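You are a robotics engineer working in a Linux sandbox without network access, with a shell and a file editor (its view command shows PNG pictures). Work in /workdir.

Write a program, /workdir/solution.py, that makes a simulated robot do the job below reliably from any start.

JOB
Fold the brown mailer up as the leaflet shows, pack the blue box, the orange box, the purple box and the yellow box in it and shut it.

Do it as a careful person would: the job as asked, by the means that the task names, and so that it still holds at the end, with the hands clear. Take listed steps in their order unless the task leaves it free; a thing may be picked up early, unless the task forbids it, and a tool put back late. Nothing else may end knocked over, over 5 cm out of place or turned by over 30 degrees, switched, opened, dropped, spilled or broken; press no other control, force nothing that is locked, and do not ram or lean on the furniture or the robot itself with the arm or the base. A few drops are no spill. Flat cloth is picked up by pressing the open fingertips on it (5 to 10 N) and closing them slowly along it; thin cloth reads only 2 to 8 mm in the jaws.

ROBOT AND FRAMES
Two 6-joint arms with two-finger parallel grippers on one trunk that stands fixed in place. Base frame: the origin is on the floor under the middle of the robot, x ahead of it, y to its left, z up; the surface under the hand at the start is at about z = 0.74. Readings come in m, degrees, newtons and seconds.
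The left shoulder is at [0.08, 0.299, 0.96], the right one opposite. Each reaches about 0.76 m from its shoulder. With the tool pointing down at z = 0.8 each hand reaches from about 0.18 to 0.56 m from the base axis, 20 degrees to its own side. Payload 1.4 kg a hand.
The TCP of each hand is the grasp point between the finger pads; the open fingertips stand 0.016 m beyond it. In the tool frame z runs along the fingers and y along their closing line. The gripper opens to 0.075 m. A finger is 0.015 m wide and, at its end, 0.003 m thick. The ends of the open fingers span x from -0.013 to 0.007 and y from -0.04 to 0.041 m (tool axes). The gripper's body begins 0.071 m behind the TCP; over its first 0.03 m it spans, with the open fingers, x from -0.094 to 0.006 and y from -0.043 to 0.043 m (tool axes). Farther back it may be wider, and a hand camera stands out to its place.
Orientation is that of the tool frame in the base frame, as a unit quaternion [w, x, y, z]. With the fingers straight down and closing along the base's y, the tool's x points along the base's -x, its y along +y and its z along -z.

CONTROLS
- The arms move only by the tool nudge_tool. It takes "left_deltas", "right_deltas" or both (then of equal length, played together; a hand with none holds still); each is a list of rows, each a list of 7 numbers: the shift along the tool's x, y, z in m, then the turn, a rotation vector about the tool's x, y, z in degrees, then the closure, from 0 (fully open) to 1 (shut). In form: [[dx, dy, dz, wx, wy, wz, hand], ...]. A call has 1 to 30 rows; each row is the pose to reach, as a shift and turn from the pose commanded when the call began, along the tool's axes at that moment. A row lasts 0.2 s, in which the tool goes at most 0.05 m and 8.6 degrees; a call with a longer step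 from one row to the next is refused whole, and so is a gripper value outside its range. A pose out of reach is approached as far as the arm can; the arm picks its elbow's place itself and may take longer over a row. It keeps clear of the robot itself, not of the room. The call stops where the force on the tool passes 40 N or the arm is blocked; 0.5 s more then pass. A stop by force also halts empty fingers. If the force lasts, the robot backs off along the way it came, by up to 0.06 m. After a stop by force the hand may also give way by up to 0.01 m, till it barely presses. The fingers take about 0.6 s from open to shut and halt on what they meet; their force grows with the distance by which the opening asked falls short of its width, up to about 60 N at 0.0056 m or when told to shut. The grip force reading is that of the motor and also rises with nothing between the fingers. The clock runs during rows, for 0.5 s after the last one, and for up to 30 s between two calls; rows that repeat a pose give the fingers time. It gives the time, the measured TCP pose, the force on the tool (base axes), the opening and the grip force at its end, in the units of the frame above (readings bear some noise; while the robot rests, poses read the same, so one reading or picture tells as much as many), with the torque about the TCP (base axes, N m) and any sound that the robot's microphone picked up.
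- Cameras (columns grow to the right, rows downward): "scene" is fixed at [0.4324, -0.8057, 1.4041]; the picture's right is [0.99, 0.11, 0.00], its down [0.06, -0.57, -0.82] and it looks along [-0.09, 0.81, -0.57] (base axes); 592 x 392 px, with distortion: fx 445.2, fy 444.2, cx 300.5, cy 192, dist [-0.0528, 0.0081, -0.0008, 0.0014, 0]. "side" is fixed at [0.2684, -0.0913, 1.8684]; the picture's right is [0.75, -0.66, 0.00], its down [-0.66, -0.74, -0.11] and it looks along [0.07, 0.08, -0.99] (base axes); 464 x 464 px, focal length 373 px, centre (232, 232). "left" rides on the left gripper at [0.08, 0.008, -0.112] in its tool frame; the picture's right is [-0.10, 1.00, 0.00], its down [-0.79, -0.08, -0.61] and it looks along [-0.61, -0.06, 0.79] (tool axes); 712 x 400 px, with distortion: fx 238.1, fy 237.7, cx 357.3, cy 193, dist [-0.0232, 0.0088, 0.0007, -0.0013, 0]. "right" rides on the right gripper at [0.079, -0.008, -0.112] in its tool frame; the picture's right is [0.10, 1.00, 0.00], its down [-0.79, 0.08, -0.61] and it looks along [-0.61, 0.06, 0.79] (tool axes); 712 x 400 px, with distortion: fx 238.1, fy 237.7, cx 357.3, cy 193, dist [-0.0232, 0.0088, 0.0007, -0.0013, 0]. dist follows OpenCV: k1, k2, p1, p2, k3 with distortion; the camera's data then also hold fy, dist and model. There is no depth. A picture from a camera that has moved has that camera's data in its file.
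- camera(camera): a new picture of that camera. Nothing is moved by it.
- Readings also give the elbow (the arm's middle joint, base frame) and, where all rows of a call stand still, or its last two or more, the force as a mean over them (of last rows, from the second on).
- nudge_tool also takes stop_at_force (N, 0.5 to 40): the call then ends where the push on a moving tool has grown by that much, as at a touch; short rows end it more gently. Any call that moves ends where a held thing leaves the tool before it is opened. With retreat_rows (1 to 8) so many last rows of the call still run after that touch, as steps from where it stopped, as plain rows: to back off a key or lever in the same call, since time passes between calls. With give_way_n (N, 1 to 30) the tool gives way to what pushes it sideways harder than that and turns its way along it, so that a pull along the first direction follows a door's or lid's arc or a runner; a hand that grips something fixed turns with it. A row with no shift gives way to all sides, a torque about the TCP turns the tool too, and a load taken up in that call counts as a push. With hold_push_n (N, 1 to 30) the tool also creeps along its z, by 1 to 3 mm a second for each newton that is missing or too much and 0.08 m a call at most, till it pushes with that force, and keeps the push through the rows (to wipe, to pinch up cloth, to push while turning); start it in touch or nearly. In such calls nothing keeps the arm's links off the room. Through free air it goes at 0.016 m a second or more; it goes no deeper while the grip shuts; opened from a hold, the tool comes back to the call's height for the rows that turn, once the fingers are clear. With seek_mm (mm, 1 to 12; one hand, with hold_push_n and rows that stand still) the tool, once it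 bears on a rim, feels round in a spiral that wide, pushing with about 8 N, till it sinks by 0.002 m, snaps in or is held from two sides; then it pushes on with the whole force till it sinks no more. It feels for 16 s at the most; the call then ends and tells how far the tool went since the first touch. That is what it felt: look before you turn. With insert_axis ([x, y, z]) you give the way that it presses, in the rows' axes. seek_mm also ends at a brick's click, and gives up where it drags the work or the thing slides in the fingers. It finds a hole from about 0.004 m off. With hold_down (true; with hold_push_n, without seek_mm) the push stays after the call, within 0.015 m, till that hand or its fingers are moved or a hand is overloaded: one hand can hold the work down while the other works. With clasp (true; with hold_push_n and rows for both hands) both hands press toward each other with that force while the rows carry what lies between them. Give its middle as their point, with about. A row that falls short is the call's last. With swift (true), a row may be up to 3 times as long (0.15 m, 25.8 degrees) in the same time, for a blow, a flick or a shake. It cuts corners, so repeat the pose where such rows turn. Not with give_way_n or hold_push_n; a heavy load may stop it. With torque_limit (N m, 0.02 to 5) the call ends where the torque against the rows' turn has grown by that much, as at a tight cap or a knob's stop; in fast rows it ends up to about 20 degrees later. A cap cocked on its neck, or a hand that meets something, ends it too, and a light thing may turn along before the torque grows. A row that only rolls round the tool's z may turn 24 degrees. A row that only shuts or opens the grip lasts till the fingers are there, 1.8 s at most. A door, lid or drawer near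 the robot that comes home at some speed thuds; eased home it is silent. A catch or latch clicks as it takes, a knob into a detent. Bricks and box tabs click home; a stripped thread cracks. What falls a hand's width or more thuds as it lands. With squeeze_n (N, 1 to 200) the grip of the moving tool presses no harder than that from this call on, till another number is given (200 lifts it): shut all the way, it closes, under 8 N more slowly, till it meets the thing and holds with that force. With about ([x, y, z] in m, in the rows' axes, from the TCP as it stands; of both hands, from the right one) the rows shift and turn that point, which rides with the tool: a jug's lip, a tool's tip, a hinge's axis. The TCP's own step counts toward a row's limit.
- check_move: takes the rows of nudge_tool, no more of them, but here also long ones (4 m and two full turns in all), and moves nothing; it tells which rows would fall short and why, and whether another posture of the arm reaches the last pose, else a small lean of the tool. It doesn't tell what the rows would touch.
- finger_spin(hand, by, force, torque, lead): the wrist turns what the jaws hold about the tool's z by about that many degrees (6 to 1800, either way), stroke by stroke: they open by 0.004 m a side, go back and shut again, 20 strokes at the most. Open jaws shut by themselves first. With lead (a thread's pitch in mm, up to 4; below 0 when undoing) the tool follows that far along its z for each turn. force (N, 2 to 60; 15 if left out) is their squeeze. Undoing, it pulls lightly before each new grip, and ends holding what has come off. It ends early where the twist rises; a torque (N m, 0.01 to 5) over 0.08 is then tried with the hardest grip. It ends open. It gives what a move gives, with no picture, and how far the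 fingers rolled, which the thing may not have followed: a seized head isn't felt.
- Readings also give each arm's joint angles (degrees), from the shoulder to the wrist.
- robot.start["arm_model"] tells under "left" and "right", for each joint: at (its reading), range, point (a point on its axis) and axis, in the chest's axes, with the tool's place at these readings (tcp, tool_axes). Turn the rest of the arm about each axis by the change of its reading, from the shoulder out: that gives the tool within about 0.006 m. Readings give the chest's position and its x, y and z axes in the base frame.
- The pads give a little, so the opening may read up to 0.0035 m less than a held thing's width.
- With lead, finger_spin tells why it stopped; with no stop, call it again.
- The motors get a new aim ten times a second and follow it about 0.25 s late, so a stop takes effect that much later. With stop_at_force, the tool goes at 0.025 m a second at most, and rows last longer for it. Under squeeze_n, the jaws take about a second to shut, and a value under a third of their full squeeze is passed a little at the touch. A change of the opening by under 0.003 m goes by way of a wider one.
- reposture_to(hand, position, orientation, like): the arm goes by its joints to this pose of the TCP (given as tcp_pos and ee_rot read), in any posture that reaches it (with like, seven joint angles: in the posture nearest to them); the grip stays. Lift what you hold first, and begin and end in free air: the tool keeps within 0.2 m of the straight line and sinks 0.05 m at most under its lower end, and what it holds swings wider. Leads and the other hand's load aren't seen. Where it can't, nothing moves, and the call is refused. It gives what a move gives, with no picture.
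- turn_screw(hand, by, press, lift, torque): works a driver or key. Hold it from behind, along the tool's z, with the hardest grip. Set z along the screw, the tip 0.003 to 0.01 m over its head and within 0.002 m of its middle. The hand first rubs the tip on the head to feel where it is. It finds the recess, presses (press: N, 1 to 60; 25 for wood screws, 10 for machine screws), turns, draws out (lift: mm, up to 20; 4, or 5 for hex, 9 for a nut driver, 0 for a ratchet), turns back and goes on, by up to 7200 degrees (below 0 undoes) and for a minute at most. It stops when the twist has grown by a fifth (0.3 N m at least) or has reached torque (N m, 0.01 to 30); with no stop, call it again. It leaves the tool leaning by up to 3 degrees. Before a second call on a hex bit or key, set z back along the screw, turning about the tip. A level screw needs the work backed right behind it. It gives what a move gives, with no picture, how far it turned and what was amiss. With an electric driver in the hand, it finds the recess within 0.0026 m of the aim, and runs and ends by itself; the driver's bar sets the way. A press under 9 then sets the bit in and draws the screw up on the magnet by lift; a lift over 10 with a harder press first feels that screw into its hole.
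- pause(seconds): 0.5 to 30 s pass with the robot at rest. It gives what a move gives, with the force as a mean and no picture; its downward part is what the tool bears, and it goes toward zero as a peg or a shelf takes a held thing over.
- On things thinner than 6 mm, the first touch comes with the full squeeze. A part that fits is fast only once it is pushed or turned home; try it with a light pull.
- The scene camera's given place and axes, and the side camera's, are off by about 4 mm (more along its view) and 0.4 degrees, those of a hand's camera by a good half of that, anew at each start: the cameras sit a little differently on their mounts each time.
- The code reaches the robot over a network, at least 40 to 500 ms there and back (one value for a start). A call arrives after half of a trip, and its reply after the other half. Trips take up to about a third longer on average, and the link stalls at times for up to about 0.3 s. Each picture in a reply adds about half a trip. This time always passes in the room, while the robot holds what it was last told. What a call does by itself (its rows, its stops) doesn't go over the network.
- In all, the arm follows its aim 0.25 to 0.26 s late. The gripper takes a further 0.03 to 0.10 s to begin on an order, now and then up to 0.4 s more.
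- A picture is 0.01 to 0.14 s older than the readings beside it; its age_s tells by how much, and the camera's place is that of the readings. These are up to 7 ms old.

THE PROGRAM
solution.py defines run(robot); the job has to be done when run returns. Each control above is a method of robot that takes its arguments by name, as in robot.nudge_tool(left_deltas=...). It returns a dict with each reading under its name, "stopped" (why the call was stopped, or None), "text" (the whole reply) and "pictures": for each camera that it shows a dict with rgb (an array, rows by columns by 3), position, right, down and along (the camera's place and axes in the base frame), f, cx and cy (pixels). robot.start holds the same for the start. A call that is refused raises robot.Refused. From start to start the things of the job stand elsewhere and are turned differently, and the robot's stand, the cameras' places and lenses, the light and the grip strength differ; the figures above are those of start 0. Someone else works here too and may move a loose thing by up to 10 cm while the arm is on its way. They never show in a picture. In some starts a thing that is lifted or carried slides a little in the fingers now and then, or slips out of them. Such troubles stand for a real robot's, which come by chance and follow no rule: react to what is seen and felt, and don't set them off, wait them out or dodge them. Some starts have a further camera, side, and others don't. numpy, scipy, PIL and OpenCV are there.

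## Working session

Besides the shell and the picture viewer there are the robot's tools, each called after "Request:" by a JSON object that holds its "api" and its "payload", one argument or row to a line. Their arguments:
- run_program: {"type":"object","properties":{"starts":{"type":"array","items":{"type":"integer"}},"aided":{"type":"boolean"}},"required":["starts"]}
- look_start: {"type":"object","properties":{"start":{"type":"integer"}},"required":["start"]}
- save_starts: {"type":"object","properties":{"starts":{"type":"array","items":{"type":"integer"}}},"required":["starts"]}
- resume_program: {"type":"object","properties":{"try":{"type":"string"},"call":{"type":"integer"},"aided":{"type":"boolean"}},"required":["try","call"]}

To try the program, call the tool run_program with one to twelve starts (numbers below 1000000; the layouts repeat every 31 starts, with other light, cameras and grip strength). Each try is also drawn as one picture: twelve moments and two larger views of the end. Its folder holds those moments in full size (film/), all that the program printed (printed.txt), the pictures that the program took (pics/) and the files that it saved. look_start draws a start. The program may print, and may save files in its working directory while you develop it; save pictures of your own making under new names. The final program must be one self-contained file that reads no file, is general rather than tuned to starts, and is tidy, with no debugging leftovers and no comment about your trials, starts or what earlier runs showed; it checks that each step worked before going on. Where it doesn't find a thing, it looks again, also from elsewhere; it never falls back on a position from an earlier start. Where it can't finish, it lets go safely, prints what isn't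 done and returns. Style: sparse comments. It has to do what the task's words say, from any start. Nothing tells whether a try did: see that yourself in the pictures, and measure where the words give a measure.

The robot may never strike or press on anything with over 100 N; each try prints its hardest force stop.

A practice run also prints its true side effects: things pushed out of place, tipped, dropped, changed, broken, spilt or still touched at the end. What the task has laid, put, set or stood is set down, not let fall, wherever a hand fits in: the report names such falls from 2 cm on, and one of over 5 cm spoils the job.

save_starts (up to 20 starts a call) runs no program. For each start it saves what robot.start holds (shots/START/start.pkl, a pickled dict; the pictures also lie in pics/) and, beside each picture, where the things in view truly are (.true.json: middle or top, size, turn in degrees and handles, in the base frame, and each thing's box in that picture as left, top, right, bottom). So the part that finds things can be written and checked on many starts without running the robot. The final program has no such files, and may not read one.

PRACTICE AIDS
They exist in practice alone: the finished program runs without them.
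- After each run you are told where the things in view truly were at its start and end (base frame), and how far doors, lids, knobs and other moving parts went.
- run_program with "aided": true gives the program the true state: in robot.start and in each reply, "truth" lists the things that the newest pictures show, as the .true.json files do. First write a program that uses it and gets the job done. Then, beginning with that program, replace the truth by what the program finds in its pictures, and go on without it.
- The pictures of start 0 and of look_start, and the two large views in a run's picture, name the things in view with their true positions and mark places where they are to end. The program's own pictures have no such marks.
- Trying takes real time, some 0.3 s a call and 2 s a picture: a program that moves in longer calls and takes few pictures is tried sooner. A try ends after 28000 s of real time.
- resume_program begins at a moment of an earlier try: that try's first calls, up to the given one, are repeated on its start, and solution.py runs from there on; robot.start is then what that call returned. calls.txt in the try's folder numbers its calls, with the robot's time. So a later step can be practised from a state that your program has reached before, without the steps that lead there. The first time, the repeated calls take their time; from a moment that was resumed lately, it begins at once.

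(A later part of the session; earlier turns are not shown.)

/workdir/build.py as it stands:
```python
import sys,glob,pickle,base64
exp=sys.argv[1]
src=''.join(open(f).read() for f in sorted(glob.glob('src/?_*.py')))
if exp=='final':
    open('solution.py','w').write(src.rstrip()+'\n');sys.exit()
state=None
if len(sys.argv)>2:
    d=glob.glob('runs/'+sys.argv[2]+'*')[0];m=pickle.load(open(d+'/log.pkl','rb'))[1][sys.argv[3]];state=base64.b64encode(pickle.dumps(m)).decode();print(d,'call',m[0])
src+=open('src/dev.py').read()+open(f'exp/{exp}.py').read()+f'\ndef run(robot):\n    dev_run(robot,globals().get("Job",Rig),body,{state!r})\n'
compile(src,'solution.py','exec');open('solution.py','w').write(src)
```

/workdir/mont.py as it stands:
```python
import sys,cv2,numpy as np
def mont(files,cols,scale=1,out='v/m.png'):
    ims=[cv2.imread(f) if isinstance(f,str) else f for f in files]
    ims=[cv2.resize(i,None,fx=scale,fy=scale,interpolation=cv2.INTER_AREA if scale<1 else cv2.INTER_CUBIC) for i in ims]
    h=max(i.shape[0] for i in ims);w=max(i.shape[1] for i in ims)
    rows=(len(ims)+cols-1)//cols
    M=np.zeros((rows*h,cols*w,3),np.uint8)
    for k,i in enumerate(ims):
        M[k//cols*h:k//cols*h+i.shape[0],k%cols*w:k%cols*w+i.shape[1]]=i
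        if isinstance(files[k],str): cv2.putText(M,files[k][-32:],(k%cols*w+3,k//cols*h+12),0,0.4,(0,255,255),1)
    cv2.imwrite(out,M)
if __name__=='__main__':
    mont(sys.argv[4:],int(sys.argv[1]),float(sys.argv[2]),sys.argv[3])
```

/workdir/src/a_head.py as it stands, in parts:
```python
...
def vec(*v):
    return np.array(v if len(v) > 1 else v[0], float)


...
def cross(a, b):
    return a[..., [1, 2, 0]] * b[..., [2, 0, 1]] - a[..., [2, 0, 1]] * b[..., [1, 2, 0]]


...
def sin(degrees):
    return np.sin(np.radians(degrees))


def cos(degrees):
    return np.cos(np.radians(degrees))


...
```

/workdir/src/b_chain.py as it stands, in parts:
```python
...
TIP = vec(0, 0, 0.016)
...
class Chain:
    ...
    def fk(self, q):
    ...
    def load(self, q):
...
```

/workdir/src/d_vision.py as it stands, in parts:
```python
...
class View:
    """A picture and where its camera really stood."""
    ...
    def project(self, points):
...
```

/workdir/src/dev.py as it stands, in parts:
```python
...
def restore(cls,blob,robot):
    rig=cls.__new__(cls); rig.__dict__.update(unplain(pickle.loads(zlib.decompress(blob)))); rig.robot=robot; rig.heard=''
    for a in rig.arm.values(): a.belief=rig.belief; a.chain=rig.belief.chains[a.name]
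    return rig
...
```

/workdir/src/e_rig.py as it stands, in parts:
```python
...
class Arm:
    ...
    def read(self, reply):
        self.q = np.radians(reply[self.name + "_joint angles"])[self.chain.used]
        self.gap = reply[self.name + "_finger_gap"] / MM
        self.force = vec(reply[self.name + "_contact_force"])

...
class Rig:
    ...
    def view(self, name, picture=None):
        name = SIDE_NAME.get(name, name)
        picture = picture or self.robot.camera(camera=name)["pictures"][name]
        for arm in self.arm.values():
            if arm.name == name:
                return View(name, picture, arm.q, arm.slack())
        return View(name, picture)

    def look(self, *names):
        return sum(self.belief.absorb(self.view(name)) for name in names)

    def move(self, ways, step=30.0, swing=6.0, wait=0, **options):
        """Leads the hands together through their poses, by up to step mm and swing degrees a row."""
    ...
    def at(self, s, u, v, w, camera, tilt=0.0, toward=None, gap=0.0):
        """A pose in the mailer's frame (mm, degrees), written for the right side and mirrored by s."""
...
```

Request:
{"api": "run_program", "payload": {
  "starts": [16],
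  "aided": true
}}

```text
start 16: the program ran to its end; ended at 74 s after 56 calls; force stops 0; side effects: sm box is still touched; picture: runs/006_start16/film.png
truly, at the start (base frame, m): brown mailer middle [0.4, -0.049, 0.741], turned -89.0 degrees; blue box middle [0.457, 0.328, 0.757], turned 102.0 degrees; brown mailer inside top [0.404, -0.049, 0.743], turned -89.0 degrees; orange box middle [0.673, 0.11, 0.754], turned -122.0 degrees; purple box middle [0.667, -0.241, 0.754], turned -167.0 degrees; yellow box middle [0.552, -0.227, 0.751], turned 33.0 degrees; brown mailer right front ear middle [0.32, -0.175, 0.741], turned to -0.0 degrees (shut 90.0, open 0.0); brown mailer right outer wall middle [0.402, -0.18, 0.741], turned to 0.0 degrees (shut 90.0, open 0.0); brown mailer right wall top middle [0.403, -0.211, 0.741], turned to 0.0 degrees (shut 90.0, open 0.0); brown mailer front wall middle [0.316, -0.05, 0.741], turned to -0.0 degrees (shut 90.0, open 0.0); brown mailer right inner wall middle [0.403, -0.241, 0.741], turned to 0.0 degrees (shut 90.0, open 0.0); brown mailer right back ear middle [0.485, -0.172, 0.741], turned to 0.0 degrees (shut 90.0, open 0.0); brown mailer back wall middle [0.484, -0.047, 0.741], turned to -0.0 degrees (shut 90.0, open 0.0); brown mailer left front ear middle [0.315, 0.074, 0.741], turned to -0.0 degrees (shut 90.0, open 0.0); brown mailer left outer wall middle [0.398, 0.082, 0.741], turned to -0.0 degrees (shut 90.0, open 0.0); brown mailer right lid wing middle [0.57, -0.158, 0.741], turned to 0.0 degrees (shut 90.0, open 0.0)
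truly, at the end (base frame, m): brown mailer middle [0.4, -0.049, 0.741], turned -89.0 degrees; blue box middle [0.457, 0.328, 0.757], turned 102.0 degrees; brown mailer inside top [0.404, -0.049, 0.743], turned -89.0 degrees; orange box middle [0.673, 0.11, 0.754], turned -122.0 degrees; purple box middle [0.667, -0.241, 0.754], turned -167.0 degrees; yellow box middle [0.552, -0.227, 0.751], turned 33.0 degrees; brown mailer right outer wall middle [0.403, -0.18, 0.741], turned to 0.0 degrees (shut 90.0, open 0.0); brown mailer left inner wall middle [0.397, 0.139, 0.756], turned to 34.5 degrees (shut 90.0, open 0.0); brown mailer front wall middle [0.316, -0.05, 0.742], turned to 0.0 degrees (shut 90.0, open 0.0); brown mailer back wall middle [0.484, -0.047, 0.741], turned to 0.0 degrees (shut 90.0, open 0.0); brown mailer left wall top middle [0.397, 0.113, 0.742], turned to -1.2 degrees (shut 90.0, open 0.0); brown mailer right front ear middle [0.32, -0.175, 0.742], turned to 0.0 degrees (shut 90.0, open 0.0); brown mailer right wall top middle [0.403, -0.211, 0.742], turned to -0.0 degrees (shut 90.0, open 0.0); brown mailer right back ear middle [0.485, -0.172, 0.741], turned to 0.0 degrees (shut 90.0, open 0.0); brown mailer left outer wall middle [0.398, 0.082, 0.742], turned to 0.1 degrees (shut 90.0, open 0.0); brown mailer right inner wall middle [0.404, -0.241, 0.742], turned to -0.0 degrees (shut 90.0, open 0.0)
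truly, parts that move: brown mailer right front ear turns from 90 (shut) to 0 (open) degrees: -0 at the start, -0 to -0 on the way, 0 at the end; brown mailer right outer wall turns from 90 (shut) to 0 (open) degrees: 0 at the start, 0 to 0 on the way, 0 at the end; brown mailer right wall top turns from 90 (shut) to 0 (open) degrees: 0 at the start, 0 to 0 on the way, -0 at the end; brown mailer front wall turns from 90 (shut) to 0 (open) degrees: -0 at the start, -0 to -0 on the way, 0 at the end; brown mailer right inner wall turns from 90 (shut) to 0 (open) degrees: 0 at the start, 0 to 0 on the way, -0 at the end; brown mailer right back ear turns from 90 (shut) to 0 (open) degrees: 0 at the start, 0 to 0 on the way, 0 at the end; brown mailer back wall turns from 90 (shut) to 0 (open) degrees: -0 at the start, -0 to -0 on the way, 0 at the end; brown mailer left front ear turns from 90 (shut) to 0 (open) degrees: -0 at the start, -0 to -0 on the way, 0 at the end
```

```bash
cd /workdir; cat > sh.py <<'E'
import sys,glob,pickle,cv2,numpy as np
from mont import mont
d=sorted(glob.glob('runs/'+sys.argv[1].replace('.','')+'*'))[-1];V=pickle.load(open(d+'/log.pkl','rb'))[2];ims=[]
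for k in sys.argv[4:]:
    n,v,_,_=V[int(k)];im=cv2.imdecode(v['rgb'],1)[...,::-1].copy()
    if v['name'] in('scene','side'):
        import zlib;x=pickle.loads(zlib.decompress(V[int(k)][2]))['belief'][1]['x'];c=(np.r_[x[:2],.8]-v['told_at'])@v['told_R'];u=c[:2]/c[2]*v['focal']+v['centre'];z=c[2]/v['focal'][0]/.0009
        im=cv2.warpAffine(im,np.array([[z,0,280-z*u[0]],[0,z,200-z*u[1]]]),(560,400),flags=cv2.INTER_CUBIC)
    else: im=im[:,76:636].copy()
    cv2.putText(im,'#%s call %d'%(k,n),(3,14),0,.5,(0,255,255),1);ims.append(im)
mont(ims,int(sys.argv[2]),float(sys.argv[3]),'v/a.png')
E
sed -n '/mark calib/,$p' $(ls -d runs/* | tail -1)/dev.txt; python3 sh.py . 3 .9 15 16 17 19 20 22
```

```text
== mark calib 15 real 35
16 24s L(-199 -60 61.8)e(0.6 -0.1 1.8)F(1 -1 1)g20.0 R(41 -1 25.3)e(1.0 -0.9 0.3)F(3 -3 -0)g0.0 M[-3 -3  1] y0 
17 26s R(40 -1 9.4)e(-0.3 -0.6 -0.6)F(-0 1 1)g0.0 M[-3 -3  1] y0 
18 27s R(40 -0 6.1)e(-0.3 -0.4 0.1)F(1 1 0)g0.0 M[-3 -3  1] y0 
19 28s R(40 -1 3.1)e(-0.2 -0.7 0.1)F(1 -0 2)g0.0 M[-3 -3  1] y0 
20 30s R(40 -1 2.5)e(-0.2 -0.6 2.5)F(0 -1 4)g0.0 M[-3 -3  1] y0 
21 31s R(40 -1 2.5)e(-0.2 -0.6 6.5)F(2 -2 6)g0.0 M[-3 -3  1] y0 
22 32s R(40 -0 2.5)e(-0.4 -0.2 10.5)F(2 -1 9)g0.0 M[-3 -3  1] y0 
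23 33s R(40 -1 1.9)e(-0.3 -0.6 15.9)F(2 -3 13)g0.0 M[-3 -3  1] y0 
== mark hold 23 real 51
24 35s L(-229 -1 34.3)e(-0.4 -1.0 1.7)F(1 -4 1)g20.0 M[-3 -3  1] y0 
   pic#14 left M[-3 -3  1] y0 
26 38s L(-229 -2 15.8)e(-0.7 -1.6 0.1)F(1 -2 2)g20.0 M[-4 -3  1] y0 
27 39s L(-229 0 11.6)e(-0.5 0.2 -0.0)F(0 -4 2)g20.0 M[-4 -3  1] y0 
28 40s L(-230 2 8.9)e(-1.7 2.1 1.2)F(-2 1 1)g20.0 M[-4 -3  1] y0 
29 41s L(-229 2 8.4)e(-0.3 1.6 4.7)F(-0 -2 4)g20.0 M[-4 -3  1] y0 
   pic#15 left M[-4 -3  1] y0 
31 43s L(-228 3 8.8)e(-6.8 2.7 5.1)F(-5 2 2)g20.0 M[-4 -3  1] y0 
32 44s L(-221 4 8.7)e(-5.6 3.6 5.0)F(-4 3 2)g20.0 M[-4 -3  1] y0 
33 46s L(-215 5 8.6)e(-5.6 4.8 4.9)F(-5 2 2)g20.0 M[-4 -3  1] y0 
34 47s L(-211 6 8.9)e(-7.4 6.3 5.3)F(-7 4 2)g20.0 M[-4 -3  1] y0 
35 48s L(-210 6 8.8)e(-12.5 6.1 5.2)F(-9 3 4)g20.0 M[-4 -3  1] y0 
36 49s L(-209 6 8.7)e(-17.9 6.1 5.0)F(-11 2 5)g20.3 M[-4 -3  1] y0 
   pic#16 left M[-4 -3  1] y0 
38 51s L(-210 6 8.7)e(-18.1 5.9 1.1)F(-10 2 4)g20.3 M[-4 -3  1] y0 
39 52s L(-210 6 8.8)e(-18.1 6.0 -2.9)F(-9 3 2)g20.3 M[-4 -3  1] y0 
40 53s L(-210 6 9.1)e(-18.1 6.4 -6.5)F(-8 4 -0)g20.3 M[-4 -3  1] y0 
41 54s L(-209 6 11.5)e(-17.8 5.6 -10.1)F(-8 3 -1)g20.5 M[-4 -3  1] y0 li1 lo1 lt1
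42 56s L(-209 6 17.1)e(-17.2 5.8 -10.5)F(-7 3 -1)g20.5 M[-4 -3  1] y0 li3 lo1 lt3
43 58s L(-208 6 27.0)e(-15.9 5.8 -10.6)F(-6 1 -1)g20.3 M[-4 -3  1] y0 li6 lo3 lt6
   pic#17 left M[-4 -3  1] y0 li6 lo3 lt6
   pic#18 scene M[-4 -3  1] y0 li6 lo3 lt6
== mark lifted 45 real 101
46 60s L(-196 6 43.4)e(-25.6 5.9 -6.8)F(-10 3 2)g20.3 M[-4 -3  1] y0 li25 lt14
47 62s L(-165 6 64.1)e(-8.0 5.7 -3.6)F(-3 2 -0)g20.0 M[-4 -3  1] y0 li69 lt13
48 63s L(-142 3 76.2)e(-2.5 2.6 -5.1)F(0 -0 -3)g20.0 M[-4 -3  1] y0 li34 lt-1
49 65s L(-120 1 86.7)e(-1.2 0.9 -3.1)F(1 3 -2)g20.0 M[-4 -3  1] y0 li34 lt-1
50 66s L(-98 -1 91.3)e(-1.1 -0.8 -1.4)F(-1 -1 -0)g20.0 M[-4 -3  1] y0 li34 lt-1
   pic#19 left M[-4 -3  1] y0 li34 lt-1
   pic#20 scene M[-4 -3  1] y0 li34 lt-1
53 70s L(-184 -0 93.0)e(-0.7 -0.1 0.3)F(1 -3 -0)g20.0 M[-4 -3  1] y0 li34 lt-1
54 73s L(-184 -0 93.0)e(-0.7 -0.1 0.3)F(1 -2 -0)g20.0 M[-4 -3  1] y0 li34 lt-1 left_mean force: [-2.61, -0.98, 0.04] right_mean force: [-3.06, -2.35, 13.38]
   pic#21 left M[-4 -3  1] y0 li34 lt-1
   pic#22 scene M[-4 -3  1] y0 li34 lt-1
== mark end 56 real 128
```

View /workdir/v/a.png

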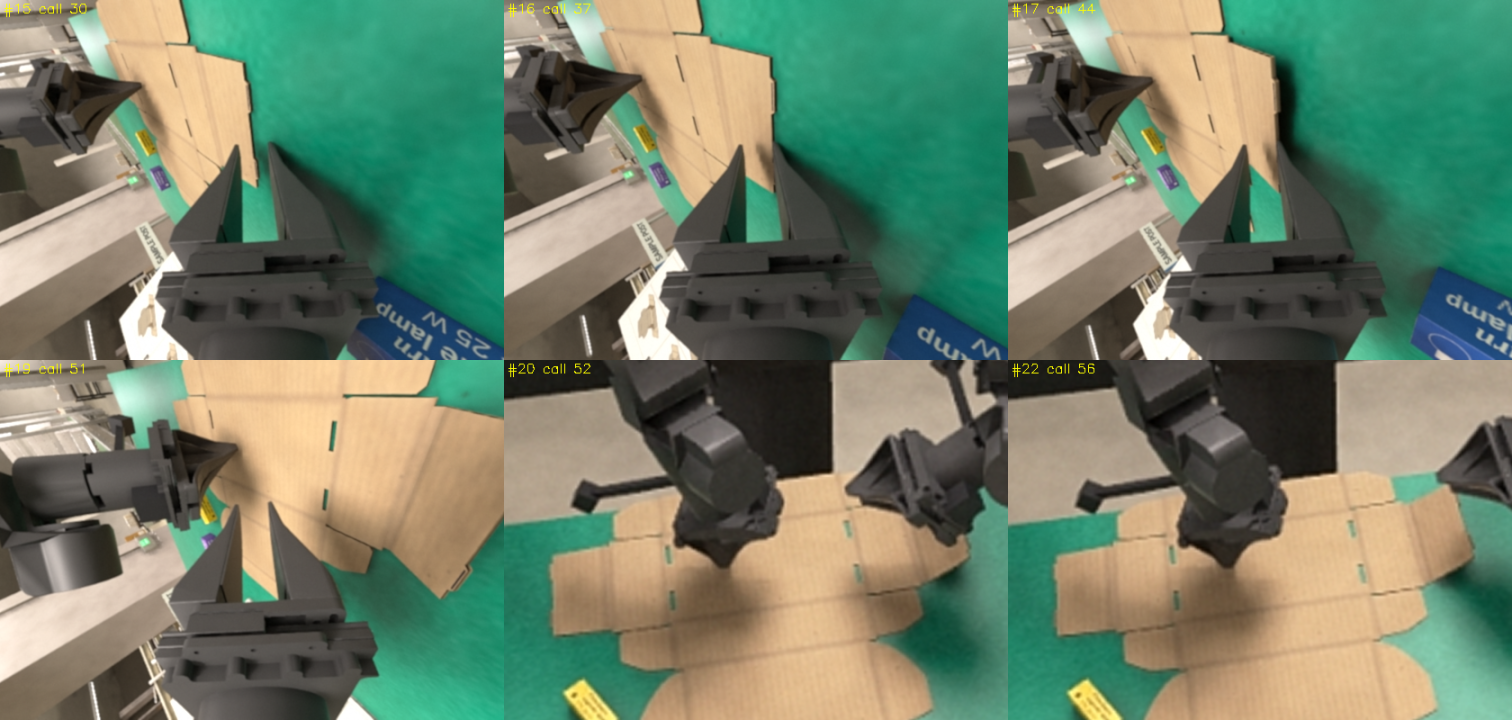

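```bash
cd /workdir; cat > exp/e4.py <<'E'
def body(r):
    f=lambda v,w,t=35,g=0,u=45: r.at(-1,u,v,w,0,t,-90,g)
    r.move({-1:[r.at(-1,150,-110,60,-45,30,-60),f(-128,20)]}); r.look(-1)
    r.move({-1:[f(-124,4),f(-124,-2),f(-104,-2)]},step=4)
    arc=lambda a,R: f(-56.5-R*cos(a),1.5+R*sin(a))
    for a in (10,20,30,40,50): r.move({-1:[arc(a,46)]},step=4)
    r.view(-1)
    for a in (55,60): r.move({-1:[arc(a,38)]},step=4)
    r.view(-1)
    for top in (60,75,90,105,120,135,150,165):
        r.move({-1:[arc(a,38) for a in range(top-45,top+1,15)]},step=8)
        if top in (90,165): r.view('scene')
        r.move({-1:[arc(a,38) for a in range(top-15,max(top-76,10),-15)]},step=8)
    r.view(-1)
    r.robot.pause(seconds=20); r.view('scene'); r.view(1)
E
python3 build.py e4 006 hold
```

```text
runs/006_start16 call 23
```

Request:
{"api": "resume_program", "payload": {
  "try": "006_start16",
  "call": 23,
  "aided": true
}}

```text
start 16: the program ran to its end; ended at 108 s after 34 calls; force stops 0; side effects: sm box is still touched; picture: runs/007_start16/film.png
truly, at the start (base frame, m): brown mailer middle [0.4, -0.049, 0.741], turned -89.0 degrees; blue box middle [0.457, 0.328, 0.757], turned 102.0 degrees; brown mailer inside top [0.404, -0.049, 0.743], turned -89.0 degrees; orange box middle [0.673, 0.11, 0.754], turned -122.0 degrees; purple box middle [0.667, -0.241, 0.754], turned -167.0 degrees; yellow box middle [0.552, -0.227, 0.751], turned 33.0 degrees; brown mailer right front ear middle [0.32, -0.175, 0.741], turned to -0.0 degrees (shut 90.0, open 0.0); brown mailer right outer wall middle [0.402, -0.18, 0.741], turned to 0.0 degrees (shut 90.0, open 0.0); brown mailer right wall top middle [0.403, -0.211, 0.741], turned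 to 0.0 degrees (shut 90.0, open 0.0); brown mailer front wall middle [0.316, -0.05, 0.741], turned to -0.0 degrees (shut 90.0, open 0.0); brown mailer right inner wall middle [0.403, -0.241, 0.741], turned to 0.0 degrees (shut 90.0, open 0.0); brown mailer right back ear middle [0.485, -0.172, 0.741], turned to 0.0 degrees (shut 90.0, open 0.0); brown mailer back wall middle [0.484, -0.047, 0.741], turned to -0.0 degrees (shut 90.0, open 0.0); brown mailer left front ear middle [0.315, 0.074, 0.741], turned to -0.0 degrees (shut 90.0, open 0.0); brown mailer left outer wall middle [0.398, 0.082, 0.741], turned to -0.0 degrees (shut 90.0, open 0.0); brown mailer right lid wing middle [0.57, -0.158, 0.741], turned to 0.0 degrees (shut 90.0, open 0.0)
truly, at the end (base frame, m): brown mailer middle [0.401, -0.048, 0.741], turned -89.0 degrees; blue box middle [0.457, 0.328, 0.757], turned 102.0 degrees; brown mailer inside top [0.405, -0.048, 0.743], turned -89.0 degrees; orange box middle [0.673, 0.11, 0.754], turned -122.0 degrees; purple box middle [0.667, -0.241, 0.754], turned -167.0 degrees; yellow box middle [0.552, -0.227, 0.751], turned 33.0 degrees; brown mailer front wall middle [0.317, -0.049, 0.742], turned to 0.2 degrees (shut 90.0, open 0.0); brown mailer right outer wall middle [0.403, -0.179, 0.741], turned to 0.0 degrees (shut 90.0, open 0.0); brown mailer back wall middle [0.485, -0.047, 0.741], turned to 0.0 degrees (shut 90.0, open 0.0); brown mailer left front ear middle [0.317, 0.075, 0.742], turned to -0.0 degrees (shut 90.0, open 0.0); brown mailer left outer wall middle [0.399, 0.083, 0.742], turned to 0.0 degrees (shut 90.0, open 0.0); brown mailer right front ear middle [0.32, -0.174, 0.742], turned to 0.0 degrees (shut 90.0, open 0.0); brown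 mailer right wall top middle [0.403, -0.21, 0.742], turned to -0.0 degrees (shut 90.0, open 0.0); brown mailer right back ear middle [0.485, -0.172, 0.742], turned to 0.0 degrees (shut 90.0, open 0.0); brown mailer left wall top middle [0.399, 0.114, 0.742], turned to -0.0 degrees (shut 90.0, open 0.0); brown mailer right inner wall middle [0.404, -0.24, 0.742], turned to -0.0 degrees (shut 90.0, open 0.0)
truly, parts that move: brown mailer right front ear turns from 90 (shut) to 0 (open) degrees: -0 at the start, -0 to -0 on the way, 0 at the end; brown mailer right outer wall turns from 90 (shut) to 0 (open) degrees: 0 at the start, 0 to 0 on the way, 0 at the end; brown mailer right wall top turns from 90 (shut) to 0 (open) degrees: 0 at the start, 0 to 0 on the way, -0 at the end; brown mailer front wall turns from 90 (shut) to 0 (open) degrees: -0 at the start, -0 to 7.2 on the way, 0.2 at the end; brown mailer right inner wall turns from 90 (shut) to 0 (open) degrees: 0 at the start, 0 to 0 on the way, -0 at the end; brown mailer right back ear turns from 90 (shut) to 0 (open) degrees: 0 at the start, 0 to 0 on the way, 0 at the end; brown mailer back wall turns from 90 (shut) to 0 (open) degrees: -0 at the start, -0 to -0 on the way, 0 at the end; brown mailer left front ear turns from 90 (shut) to 0 (open) degrees: -0 at the start, -0 to -0 on the way, -0 at the end
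```

```bash
cd /workdir; cat $(ls -d runs/* | tail -1)/dev.txt; python3 sh.py . 3 .9 1 2 3 4 5 6
```

```text
24 38s L(-45 -129 20.8)e(0.1 -0.9 0.8)F(-3 -1 1)g0.0 M[-3 -3  1] y0 
   pic#0 left M[-3 -3  1] y0 
26 42s L(-43 -110 -2.8)e(2.1 -5.9 -0.8)F(-3 -3 2)g0.0 M[-3 -3  1] y0 
27 43s L(-43 -110 1.2)e(1.9 -7.9 -8.3)F(0 -2 -2)g0.0 M[-3 -3  1] y0 F4
28 44s L(-44 -110 5.9)e(1.4 -9.8 -11.3)F(0 -2 -4)g0.0 M[-3 -3  1] y0 F7
29 46s L(-42 -100 21.3)e(3.0 -3.2 -3.2)F(-1 -1 -1)g0.0 M[-3 -2  1] y0 
30 47s L(-43 -95 27.7)e(1.5 -2.9 -3.3)F(1 0 -2)g0.0 M[-3 -2  1] y0 
31 48s L(-44 -89 33.1)e(1.3 -3.1 -3.6)F(0 -1 -2)g0.0 M[-3 -2  1] y0 
   pic#1 left M[-3 -2  1] y0 
33 50s L(-42 -80 31.7)e(2.8 -1.3 -0.9)F(-3 -2 1)g0.0 M[-3 -2  1] y0 
34 51s L(-43 -77 32.6)e(2.2 -1.8 -1.8)F(-2 -1 1)g0.0 M[-3 -2  1] y0 
   pic#2 left M[-3 -2  1] y0 
36 54s L(-46 -76 33.2)e(-0.7 -0.2 -1.2)F(-2 -1 -1)g0.0 M[-3 -2  1] y0 
37 56s L(-45 -94 10.9)e(-0.1 -1.1 -0.5)F(-0 0 2)g0.0 M[-3 -2  1] y0 
38 59s L(-46 -66 36.2)e(-0.6 0.5 -2.0)F(-0 -0 -1)g0.0 M[-3 -2  1] y0 
39 61s L(-45 -94 12.5)e(-0.1 -0.7 1.2)F(-0 0 1)g0.0 M[-4 -2  1] y0 
40 64s L(-46 -58 39.1)e(-0.9 -1.4 -0.4)F(-2 -1 1)g0.0 M[-4 -2  1] y0 
   pic#3 scene M[-4 -2  1] y0 
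42 67s L(-46 -94 11.8)e(-0.9 -0.6 0.4)F(0 1 2)g0.0 M[-4 -2  1] y0 
43 70s L(-44 -47 39.5)e(1.3 0.0 1.3)F(-3 -1 2)g0.0 M[-4 -2  1] y0 
44 72s L(-45 -90 20.6)e(-0.2 -1.1 0.1)F(-1 1 1)g0.0 M[-4 -2  1] y0 
45 75s L(-44 -41 35.5)e(0.8 -3.8 1.1)F(-2 -1 1)g0.0 M[-4 -2  1] y0  left hand out of reach, approached as far as the arm can: row 10 (row 10: the arm would meet the other arm; short by 0.003 m and 0.0 degrees)
46 78s L(-42 -80 28.8)e(2.7 3.4 0.4)F(-1 -0 1)g0.0 M[-4 -2  1] y0 
47 80s L(-42 -41 36.9)e(3.4 -11.5 8.6)F(-2 -1 1)g0.0 M[-4 -2  1] y0  left hand out of reach, approached as far as the arm can: row 8 (row 8: the arm would meet the other arm; short by 0.008 m and 0.0 degrees)
48 81s L(-43 -39 36.7)e(1.8 36.1 2.3)F(-2 -1 0)g0.0 M[-4 -2  1] y0  left hand out of reach, approached as far as the arm can: row 1 (row 1: the arm would meet the other arm; short by 0.009 m and 1.0 degrees)
49 82s L(-44 -41 35.3)e(1.2 -17.8 14.8)F(-2 -1 1)g0.0 M[-4 -2  1] y0  left hand out of reach, approached as far as the arm can: row 3 (row 3: the arm would meet the other arm; short by 0.007 m and 0.0 degrees)
50 83s L(-45 -40 35.1)e(-0.4 26.7 -3.1)F(-2 -2 1)g0.0 M[-4 -2  1] y0  left hand out of reach, approached as far as the arm can: row 1 (row 1: the arm would meet the other arm; short by 0.01 m and 0.0 degrees)
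51 84s L(-44 -41 35.3)e(1.2 -21.6 24.0)F(-3 -1 2)g0.0 M[-4 -2  1] y0  left hand out of reach, approached as far as the arm can: row 1 (row 1: the arm would meet the other arm; short by 0.008 m and 1.0 degrees)
   pic#4 scene M[-4 -2  1] y0 
53 86s L(-46 -39 35.1)e(-0.9 17.4 -4.4)F(-2 -2 2)g0.0 M[-4 -2  1] y0  left hand out of reach, approached as far as the arm can: row 1 (row 1: the arm would meet the other arm; short by 0.012 m and 0.0 degrees)
   pic#5 left M[-4 -2  1] y0 
   pic#6 scene M[-4 -2  1] y0 
   pic#7 right M[-4 -2  1] y0 
== mark end 57 real 120
```

View /workdir/v/a.png

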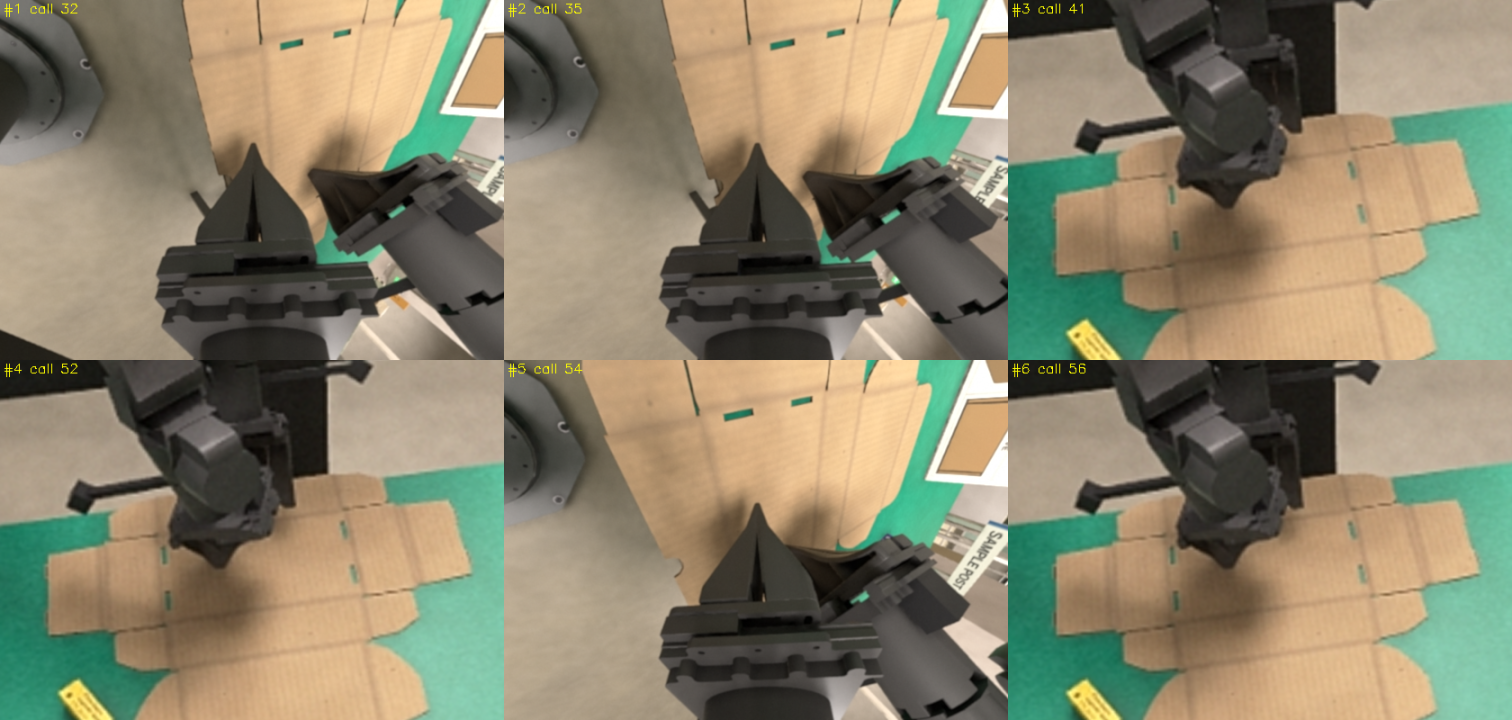

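```bash
cd /workdir; cat > exp/e4.py <<'E'
def body(r):
    r.move({1:[r.at(1,40,0,25,-20,20),r.at(1,85,20,25,0,30),r.at(1,85,20,6,0,30)]},step=15);r.move({1:[r.at(1,85,20,-20,0,30)]},step=5)
    f=lambda v,w,t=45,g=0,u=45: r.at(-1,u,v,w,0,t,-70,g)
    r.move({-1:[r.at(-1,150,-110,60,-45,30,-60),f(-130,20),f(-130,-18),f(-102,-18)]},step=15)
    arc=lambda a,R: f(-56.5-R*cos(a),1.5+R*sin(a))
    for a in (-10,0,10,20,30,40): r.move({-1:[arc(a,38)]},step=4)
    r.view(-1)
    for top in (60,90,120,150,180):
        r.move({-1:[arc(a,36) for a in range(top-60,top+1,15)]},step=8)
        if top in (150,): r.view(-1)
        r.move({-1:[arc(a,36) for a in range(top-15,top-31,-15)]},step=8)
        r.move({-1:[arc(a,36) for a in range(top-45,max(top-106,-1),-15)]},step=8)
    r.view(-1)
    r.robot.pause(seconds=10); r.view(1)
E
python3 build.py e4 006 hold
```

```text
runs/006_start16 call 23
```

Request:
{"api": "resume_program", "payload": {
  "try": "006_start16",
  "call": 23,
  "aided": true
}}

```text
start 16: the program ran to its end; ended at 99 s after 29 calls; force stops 0; side effects: sm box is still touched; picture: runs/008_start16/film.png
truly, at the start (base frame, m): brown mailer middle [0.4, -0.049, 0.741], turned -89.0 degrees; blue box middle [0.457, 0.328, 0.757], turned 102.0 degrees; brown mailer inside top [0.404, -0.049, 0.743], turned -89.0 degrees; orange box middle [0.673, 0.11, 0.754], turned -122.0 degrees; purple box middle [0.667, -0.241, 0.754], turned -167.0 degrees; yellow box middle [0.552, -0.227, 0.751], turned 33.0 degrees; brown mailer right front ear middle [0.32, -0.175, 0.741], turned to -0.0 degrees (shut 90.0, open 0.0); brown mailer right outer wall middle [0.402, -0.18, 0.741], turned to 0.0 degrees (shut 90.0, open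 0.0); brown mailer right wall top middle [0.403, -0.211, 0.741], turned to 0.0 degrees (shut 90.0, open 0.0); brown mailer front wall middle [0.316, -0.05, 0.741], turned to -0.0 degrees (shut 90.0, open 0.0); brown mailer right inner wall middle [0.403, -0.241, 0.741], turned to 0.0 degrees (shut 90.0, open 0.0); brown mailer right back ear middle [0.485, -0.172, 0.741], turned to 0.0 degrees (shut 90.0, open 0.0); brown mailer back wall middle [0.484, -0.047, 0.741], turned to -0.0 degrees (shut 90.0, open 0.0); brown mailer left front ear middle [0.315, 0.074, 0.741], turned to -0.0 degrees (shut 90.0, open 0.0); brown mailer left outer wall middle [0.398, 0.082, 0.741], turned to -0.0 degrees (shut 90.0, open 0.0); brown mailer right lid wing middle [0.57, -0.158, 0.741], turned to 0.0 degrees (shut 90.0, open 0.0)
truly, at the end (base frame, m): brown mailer middle [0.401, -0.048, 0.741], turned -89.0 degrees; blue box middle [0.457, 0.328, 0.757], turned 102.0 degrees; brown mailer inside top [0.405, -0.048, 0.743], turned -89.0 degrees; orange box middle [0.673, 0.11, 0.754], turned -122.0 degrees; purple box middle [0.667, -0.241, 0.754], turned -167.0 degrees; yellow box middle [0.552, -0.227, 0.751], turned 33.0 degrees; brown mailer right outer wall middle [0.403, -0.179, 0.742], turned to 0.0 degrees (shut 90.0, open 0.0); brown mailer front wall middle [0.317, -0.05, 0.742], turned to 0.0 degrees (shut 90.0, open 0.0); brown mailer right back ear middle [0.486, -0.171, 0.742], turned to 0.0 degrees (shut 90.0, open 0.0); brown mailer right wall top middle [0.404, -0.21, 0.742], turned to -0.0 degrees (shut 90.0, open 0.0); brown mailer left front ear middle [0.315, 0.075, 0.742], turned to 0.0 degrees (shut 90.0, open 0.0); brown mailer right inner wall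 middle [0.404, -0.24, 0.742], turned to -0.0 degrees (shut 90.0, open 0.0); brown mailer right front ear middle [0.32, -0.174, 0.742], turned to 0.0 degrees (shut 90.0, open 0.0); brown mailer back wall middle [0.485, -0.047, 0.741], turned to 0.0 degrees (shut 90.0, open 0.0); brown mailer left outer wall middle [0.398, 0.083, 0.742], turned to -0.0 degrees (shut 90.0, open 0.0); brown mailer left wall top middle [0.397, 0.114, 0.742], turned to -0.0 degrees (shut 90.0, open 0.0)
truly, parts that move: brown mailer right front ear turns from 90 (shut) to 0 (open) degrees: -0 at the start, -0 to -0 on the way, 0 at the end; brown mailer right outer wall turns from 90 (shut) to 0 (open) degrees: 0 at the start, 0 to 0 on the way, 0 at the end; brown mailer right wall top turns from 90 (shut) to 0 (open) degrees: 0 at the start, 0 to 0 on the way, -0 at the end; brown mailer front wall turns from 90 (shut) to 0 (open) degrees: -0 at the start, -0 to -0 on the way, 0 at the end; brown mailer right inner wall turns from 90 (shut) to 0 (open) degrees: 0 at the start, 0 to 0 on the way, -0 at the end; brown mailer right back ear turns from 90 (shut) to 0 (open) degrees: 0 at the start, 0 to 0 on the way, 0 at the end; brown mailer back wall turns from 90 (shut) to 0 (open) degrees: -0 at the start, -0 to -0 on the way, 0 at the end; brown mailer left front ear turns from 90 (shut) to 0 (open) degrees: -0 at the start, -0 to -0 on the way, 0 at the end
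```

```bash
cd /workdir; cat $(ls -d runs/* | tail -1)/dev.txt; python3 sh.py . 2 .9 0 1 2 3
```

```text
24 36s R(85 20 6.8)e(-0.4 0.3 0.8)F(0 -4 1)g0.0 M[-3 -3  2] y0 
25 38s R(85 19 2.6)e(-0.3 -1.0 22.6)F(4 -6 15)g0.0 M[-3 -3  1] y0 
26 42s L(-55 -129 25.8)e(-10.2 -27.0 43.8)F(0 -0 0)g0.0 M[-3 -3  1] y0  left hand out of reach, approached as far as the arm can: row 19 (row 19: the arm would meet the robot's body; short by 0.014 m and 6.0 degrees)
27 45s L(-44 -109 11.9)e(1.3 -15.1 17.0)F(-2 -2 2)g0.0 M[-3 -3  1] y0  left hand out of reach, approached as far as the arm can: row 8 (row 8: the arm would meet the robot's body; short by 0.007 m and 1.0 degrees)
28 47s L(-37 -86 6.5)e(7.8 8.1 5.0)F(-1 -1 3)g0.0 M[-3 -3  1] y0 
29 48s L(-41 -89 7.6)e(4.0 4.9 -0.5)F(1 -1 -3)g0.0 M[-3 -3  1] y0 
30 49s L(-42 -89 11.8)e(2.7 3.4 -2.7)F(1 0 -2)g0.0 M[-3 -3  1] y0 
31 50s L(-43 -87 16.7)e(2.2 2.1 -3.8)F(0 1 -1)g0.0 M[-3 -3  1] y0 
32 51s L(-46 -83 20.8)e(-0.6 2.3 -5.1)F(0 -0 -3)g0.0 M[-3 -3  1] y0 
   pic#0 left M[-3 -3  1] y0 
34 53s L(-41 -89 6.6)e(3.5 -15.0 -26.1)F(-0 1 3)g0.0 M[-3 -3  1] y0  left hand out of reach, approached as far as the arm can: row 4 (row 4: the arm would meet the robot's body; short by 0.004 m and 0.0 degrees)
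35 55s L(-50 -93 11.6)e(-4.8 -5.7 -7.9)F(0 0 2)g0.0 M[-3 -3  1] y0 
36 56s L(-52 -94 6.6)e(-7.1 -1.6 5.1)F(-1 0 2)g0.0 M[-3 -3  1] y0  left hand out of reach, approached as far as the arm can: row 3 (row 3: the arm would meet the robot's body; short by 0.007 m and 0.0 degrees)
37 60s L(-49 -61 29.6)e(-3.8 -5.0 -7.9)F(-0 -1 0)g0.0 M[-3 -3  1] y0 
38 61s L(-47 -78 26.8)e(-1.8 -3.9 -5.9)F(-0 -0 1)g0.0 M[-3 -3  1] y0 
39 63s L(-48 -93 6.3)e(-3.3 -0.6 4.8)F(-0 0 3)g0.0 M[-3 -3  1] y0  left hand out of reach, approached as far as the arm can: row 7 (row 7: the arm would meet the robot's body; short by 0.005 m and 0.0 degrees)
40 67s L(-47 -41 28.2)e(-2.1 -3.0 -4.5)F(-1 -1 1)g0.0 M[-3 -3  1] y0 
41 68s L(-49 -60 29.8)e(-4.0 -3.3 -7.7)F(0 2 -3)g0.0 M[-3 -3  1] y0 
42 71s L(-48 -95 6.9)e(-3.2 -3.5 -3.9)F(-0 1 3)g0.0 M[-4 -3  1] y0 
43 74s L(-47 -28 16.9)e(-2.2 -2.3 -2.6)F(-2 -2 1)g0.0 M[-4 -3  1] y0 
   pic#1 left M[-4 -3  1] y0 
45 76s L(-49 -41 27.1)e(-4.1 -2.7 -5.6)F(3 2 -3)g0.0 M[-4 -3  1] y0 
46 79s L(-48 -84 23.1)e(-3.2 -1.8 -3.9)F(-0 0 2)g0.0 M[-4 -3  1] y0 
47 83s L(-43 -19 6.1)e(2.4 1.5 4.6)F(-2 -3 3)g0.0 M[-4 -3  1] y0 
48 84s L(-50 -29 13.4)e(-5.2 -3.3 -6.1)F(2 2 -4)g0.0 M[-4 -3  1] y0 
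49 87s L(-49 -69 30.7)e(-3.7 -3.0 -5.5)F(1 1 -2)g0.0 M[-4 -3  1] y0 
   pic#2 left M[-4 -3  1] y0 
   pic#3 right M[-4 -2  1] y0 
== mark end 52 real 96
```

View /workdir/v/a.png

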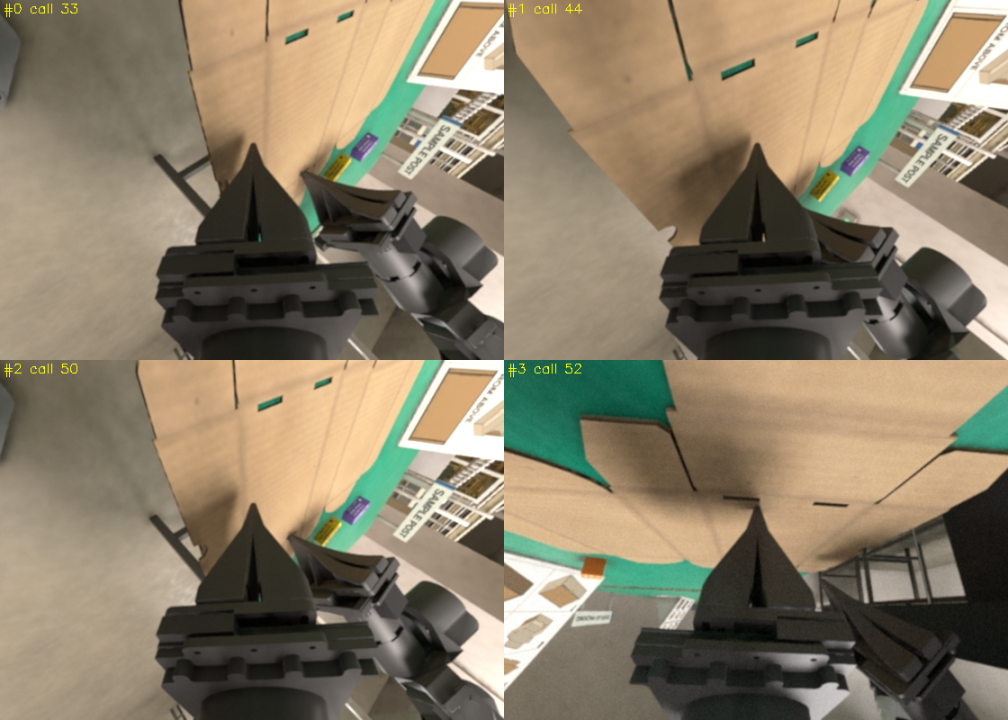

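```bash
cd /workdir; cat > lib.py <<'E'
import pickle,glob,zlib,time,sys
for _f in sorted(glob.glob('/workdir/src/?_*.py')): exec(compile(open(_f).read(),_f,'exec'))
exec(open('/workdir/src/dev.py').read())
def load(k):
    d=sorted(glob.glob('/workdir/runs/'+k+'*'))[-1]; return pickle.load(open(d+'/log.pkl','rb'))
def getview(V):
    n,d,blob,tr=V; v=View.__new__(View); v.__dict__.update(d); v.rgb=cv2.imdecode(d['rgb'],1).astype(np.float32); return v,restore(globals().get('Job',Rig),blob,None),tr
E
cat > t1.py <<'E'
from lib import *
np.set_printoptions(precision=3)
rows=[]
for k in('005','006','007','008'):
    L,M,V=load(k);r=restore(Rig,M['end'][1],None)
    for n,name,kw,rep,cmd,x in L:
        if name!='nudge_tool':continue
        if 'as far' in rep['text']:break
        for s,a in r.arm.items():
            a.read(rep);p,R,ax,pt=a.chain.fk(a.q);p=p-R@TIP
            rows.append(np.r_[a.q-cmd[s][0],cross(ax,p-pt)@a.force+ax@vec(rep[a.name+'_wrist_torque'])])
M=vec(rows);print([round(np.polyfit(M[:,j],M[:,6+j],1)[0],1) for j in range(6)],vec([np.corrcoef(M[:,j],M[:,6+j])[0,1] for j in range(6)]),np.degrees(abs(M[:,:6]).max(0)))
d=pickle.load(open('shots/0/start.pkl','rb'))['pictures'];a=View('scene',d['scene']);b=View('side',d['side'])
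from scipy.optimize import least_squares
for u,v in(((148,342),(289,398)),((1,329),(218,462)),((150,359),(289,398))):
    print(least_squares(lambda p:np.r_[a.project(p)-u,b.project(p)-v],[.1,-.3,.9]).x)
E
python3 t1.py; for g in egl osmesa; do MUJOCO_GL=$g python3 -c "
import mujoco
m=mujoco.MjModel.from_xml_string('<mujoco><worldbody><geom size=\"1\"/></worldbody></mujoco>');r=mujoco.Renderer(m);d=mujoco.MjData(m);r.update_scene(d);print(r.render().shape)" 2>&1 | tail -1; done
cat > exp/e5.py <<'E'
def body(r):
    r.move({1:[r.at(1,40,0,25,-20,20),r.at(1,85,20,25,0,30),r.at(1,85,20,6,0,30)]},step=15);r.move({1:[r.at(1,85,20,-20,0,30)]},step=5)
    f=lambda v,w,t=55,g=0,u=60: r.at(-1,u,v,w,-125,t,-35,g)
    r.move({-1:[r.at(-1,150,-110,60,-90,30,-30),f(-130,20),f(-130,-18),f(-100,-18)]},step=15)
    arc=lambda a,R: f(-56.5-R*cos(a),1.5+R*sin(a))
    for a in (-10,0,10,20,30,40): r.move({-1:[arc(a,38)]},step=4)
    r.view(-1)
    for top in (60,90,120,150,170):
        r.move({-1:[arc(a,36) for a in range(top-60,top+1,15)]},step=8)
        if top in (150,): r.view(-1)
        r.move({-1:[arc(a,36) for a in range(top-15,top-31,-15)]},step=8)
        r.move({-1:[arc(a,36) for a in range(top-45,max(top-106,-1),-15)]},step=8)
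    r.view(-1)
    r.robot.pause(seconds=10); r.view(1)
E
python3 build.py e5 006 hold
```

```text
[np.float64(77.4), np.float64(67.0), np.float64(85.0), np.float64(10.7), np.float64(10.4), np.float64(10.2)] [0.909 0.933 0.829 0.57  0.726 0.744] [2.726 3.852 1.327 4.277 4.616 1.588]
[ 0.168 -0.433  0.854]
[-0.078 -0.431  0.842]
[ 0.167 -0.442  0.825]
AttributeError: 'NoneType' object has no attribute 'eglQueryString'
AttributeError: 'NoneType' object has no attribute 'glGetError'
runs/006_start16 call 23
```

Request:
{"api": "resume_program", "payload": {
  "try": "006_start16",
  "call": 23,
  "aided": true
}}

```text
start 16: the program ran to its end; ended at 83 s after 29 calls; force stops 0; side effects: sm box is still touched; picture: runs/009_start16/film.png
truly, at the start (base frame, m): brown mailer middle [0.4, -0.049, 0.741], turned -89.0 degrees; blue box middle [0.457, 0.328, 0.757], turned 102.0 degrees; brown mailer inside top [0.404, -0.049, 0.743], turned -89.0 degrees; orange box middle [0.673, 0.11, 0.754], turned -122.0 degrees; purple box middle [0.667, -0.241, 0.754], turned -167.0 degrees; yellow box middle [0.552, -0.227, 0.751], turned 33.0 degrees; brown mailer right front ear middle [0.32, -0.175, 0.741], turned to -0.0 degrees (shut 90.0, open 0.0); brown mailer right outer wall middle [0.402, -0.18, 0.741], turned to 0.0 degrees (shut 90.0, open 0.0); brown mailer right wall top middle [0.403, -0.211, 0.741], turned to 0.0 degrees (shut 90.0, open 0.0); brown mailer front wall middle [0.316, -0.05, 0.741], turned to -0.0 degrees (shut 90.0, open 0.0); brown mailer right inner wall middle [0.403, -0.241, 0.741], turned to 0.0 degrees (shut 90.0, open 0.0); brown mailer right back ear middle [0.485, -0.172, 0.741], turned to 0.0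 degrees (shut 90.0, open 0.0); brown mailer back wall middle [0.484, -0.047, 0.741], turned to -0.0 degrees (shut 90.0, open 0.0); brown mailer left front ear middle [0.315, 0.074, 0.741], turned to -0.0 degrees (shut 90.0, open 0.0); brown mailer left outer wall middle [0.398, 0.082, 0.741], turned to -0.0 degrees (shut 90.0, open 0.0); brown mailer right lid wing middle [0.57, -0.158, 0.741], turned to 0.0 degrees (shut 90.0, open 0.0)
truly, at the end (base frame, m): brown mailer middle [0.4, -0.048, 0.741], turned -89.0 degrees; blue box middle [0.457, 0.328, 0.757], turned 102.0 degrees; brown mailer inside top [0.404, -0.048, 0.743], turned -89.0 degrees; orange box middle [0.673, 0.11, 0.754], turned -122.0 degrees; purple box middle [0.667, -0.241, 0.754], turned -167.0 degrees; yellow box middle [0.552, -0.227, 0.751], turned 33.0 degrees; brown mailer right outer wall middle [0.403, -0.179, 0.742], turned to 0.0 degrees (shut 90.0, open 0.0); brown mailer left front ear middle [0.315, 0.075, 0.742], turned to -0.0 degrees (shut 90.0, open 0.0); brown mailer right back ear middle [0.486, -0.171, 0.742], turned to 0.0 degrees (shut 90.0, open 0.0); brown mailer right wall top middle [0.404, -0.21, 0.742], turned to -0.0 degrees (shut 90.0, open 0.0); brown mailer front wall middle [0.317, -0.05, 0.742], turned to 0.0 degrees (shut 90.0, open 0.0); brown mailer right inner wall middle [0.404, -0.24, 0.742], turned to -0.0 degrees (shut 90.0, open 0.0); brown mailer right front ear middle [0.32, -0.175, 0.742], turned to 0.0 degrees (shut 90.0, open 0.0); brown mailer left outer wall middle [0.398, 0.083, 0.742], turned to -0.0 degrees (shut 90.0, open 0.0); brown mailer back wall middle [0.485, -0.047, 0.741], turned to 0.0 degrees (shut 90.0, open 0.0); brown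 mailer left wall top middle [0.397, 0.114, 0.742], turned to -0.0 degrees (shut 90.0, open 0.0)
truly, parts that move: brown mailer right front ear turns from 90 (shut) to 0 (open) degrees: -0 at the start, -0 to -0 on the way, 0 at the end; brown mailer right outer wall turns from 90 (shut) to 0 (open) degrees: 0 at the start, 0 to 0 on the way, 0 at the end; brown mailer right wall top turns from 90 (shut) to 0 (open) degrees: 0 at the start, 0 to 0 on the way, -0 at the end; brown mailer front wall turns from 90 (shut) to 0 (open) degrees: -0 at the start, -0 to -0 on the way, 0 at the end; brown mailer right inner wall turns from 90 (shut) to 0 (open) degrees: 0 at the start, 0 to 0 on the way, -0 at the end; brown mailer right back ear turns from 90 (shut) to 0 (open) degrees: 0 at the start, 0 to 0 on the way, 0 at the end; brown mailer back wall turns from 90 (shut) to 0 (open) degrees: -0 at the start, -0 to -0 on the way, 0 at the end; brown mailer left front ear turns from 90 (shut) to 0 (open) degrees: -0 at the start, -0 to -0 on the way, -0 at the end
```

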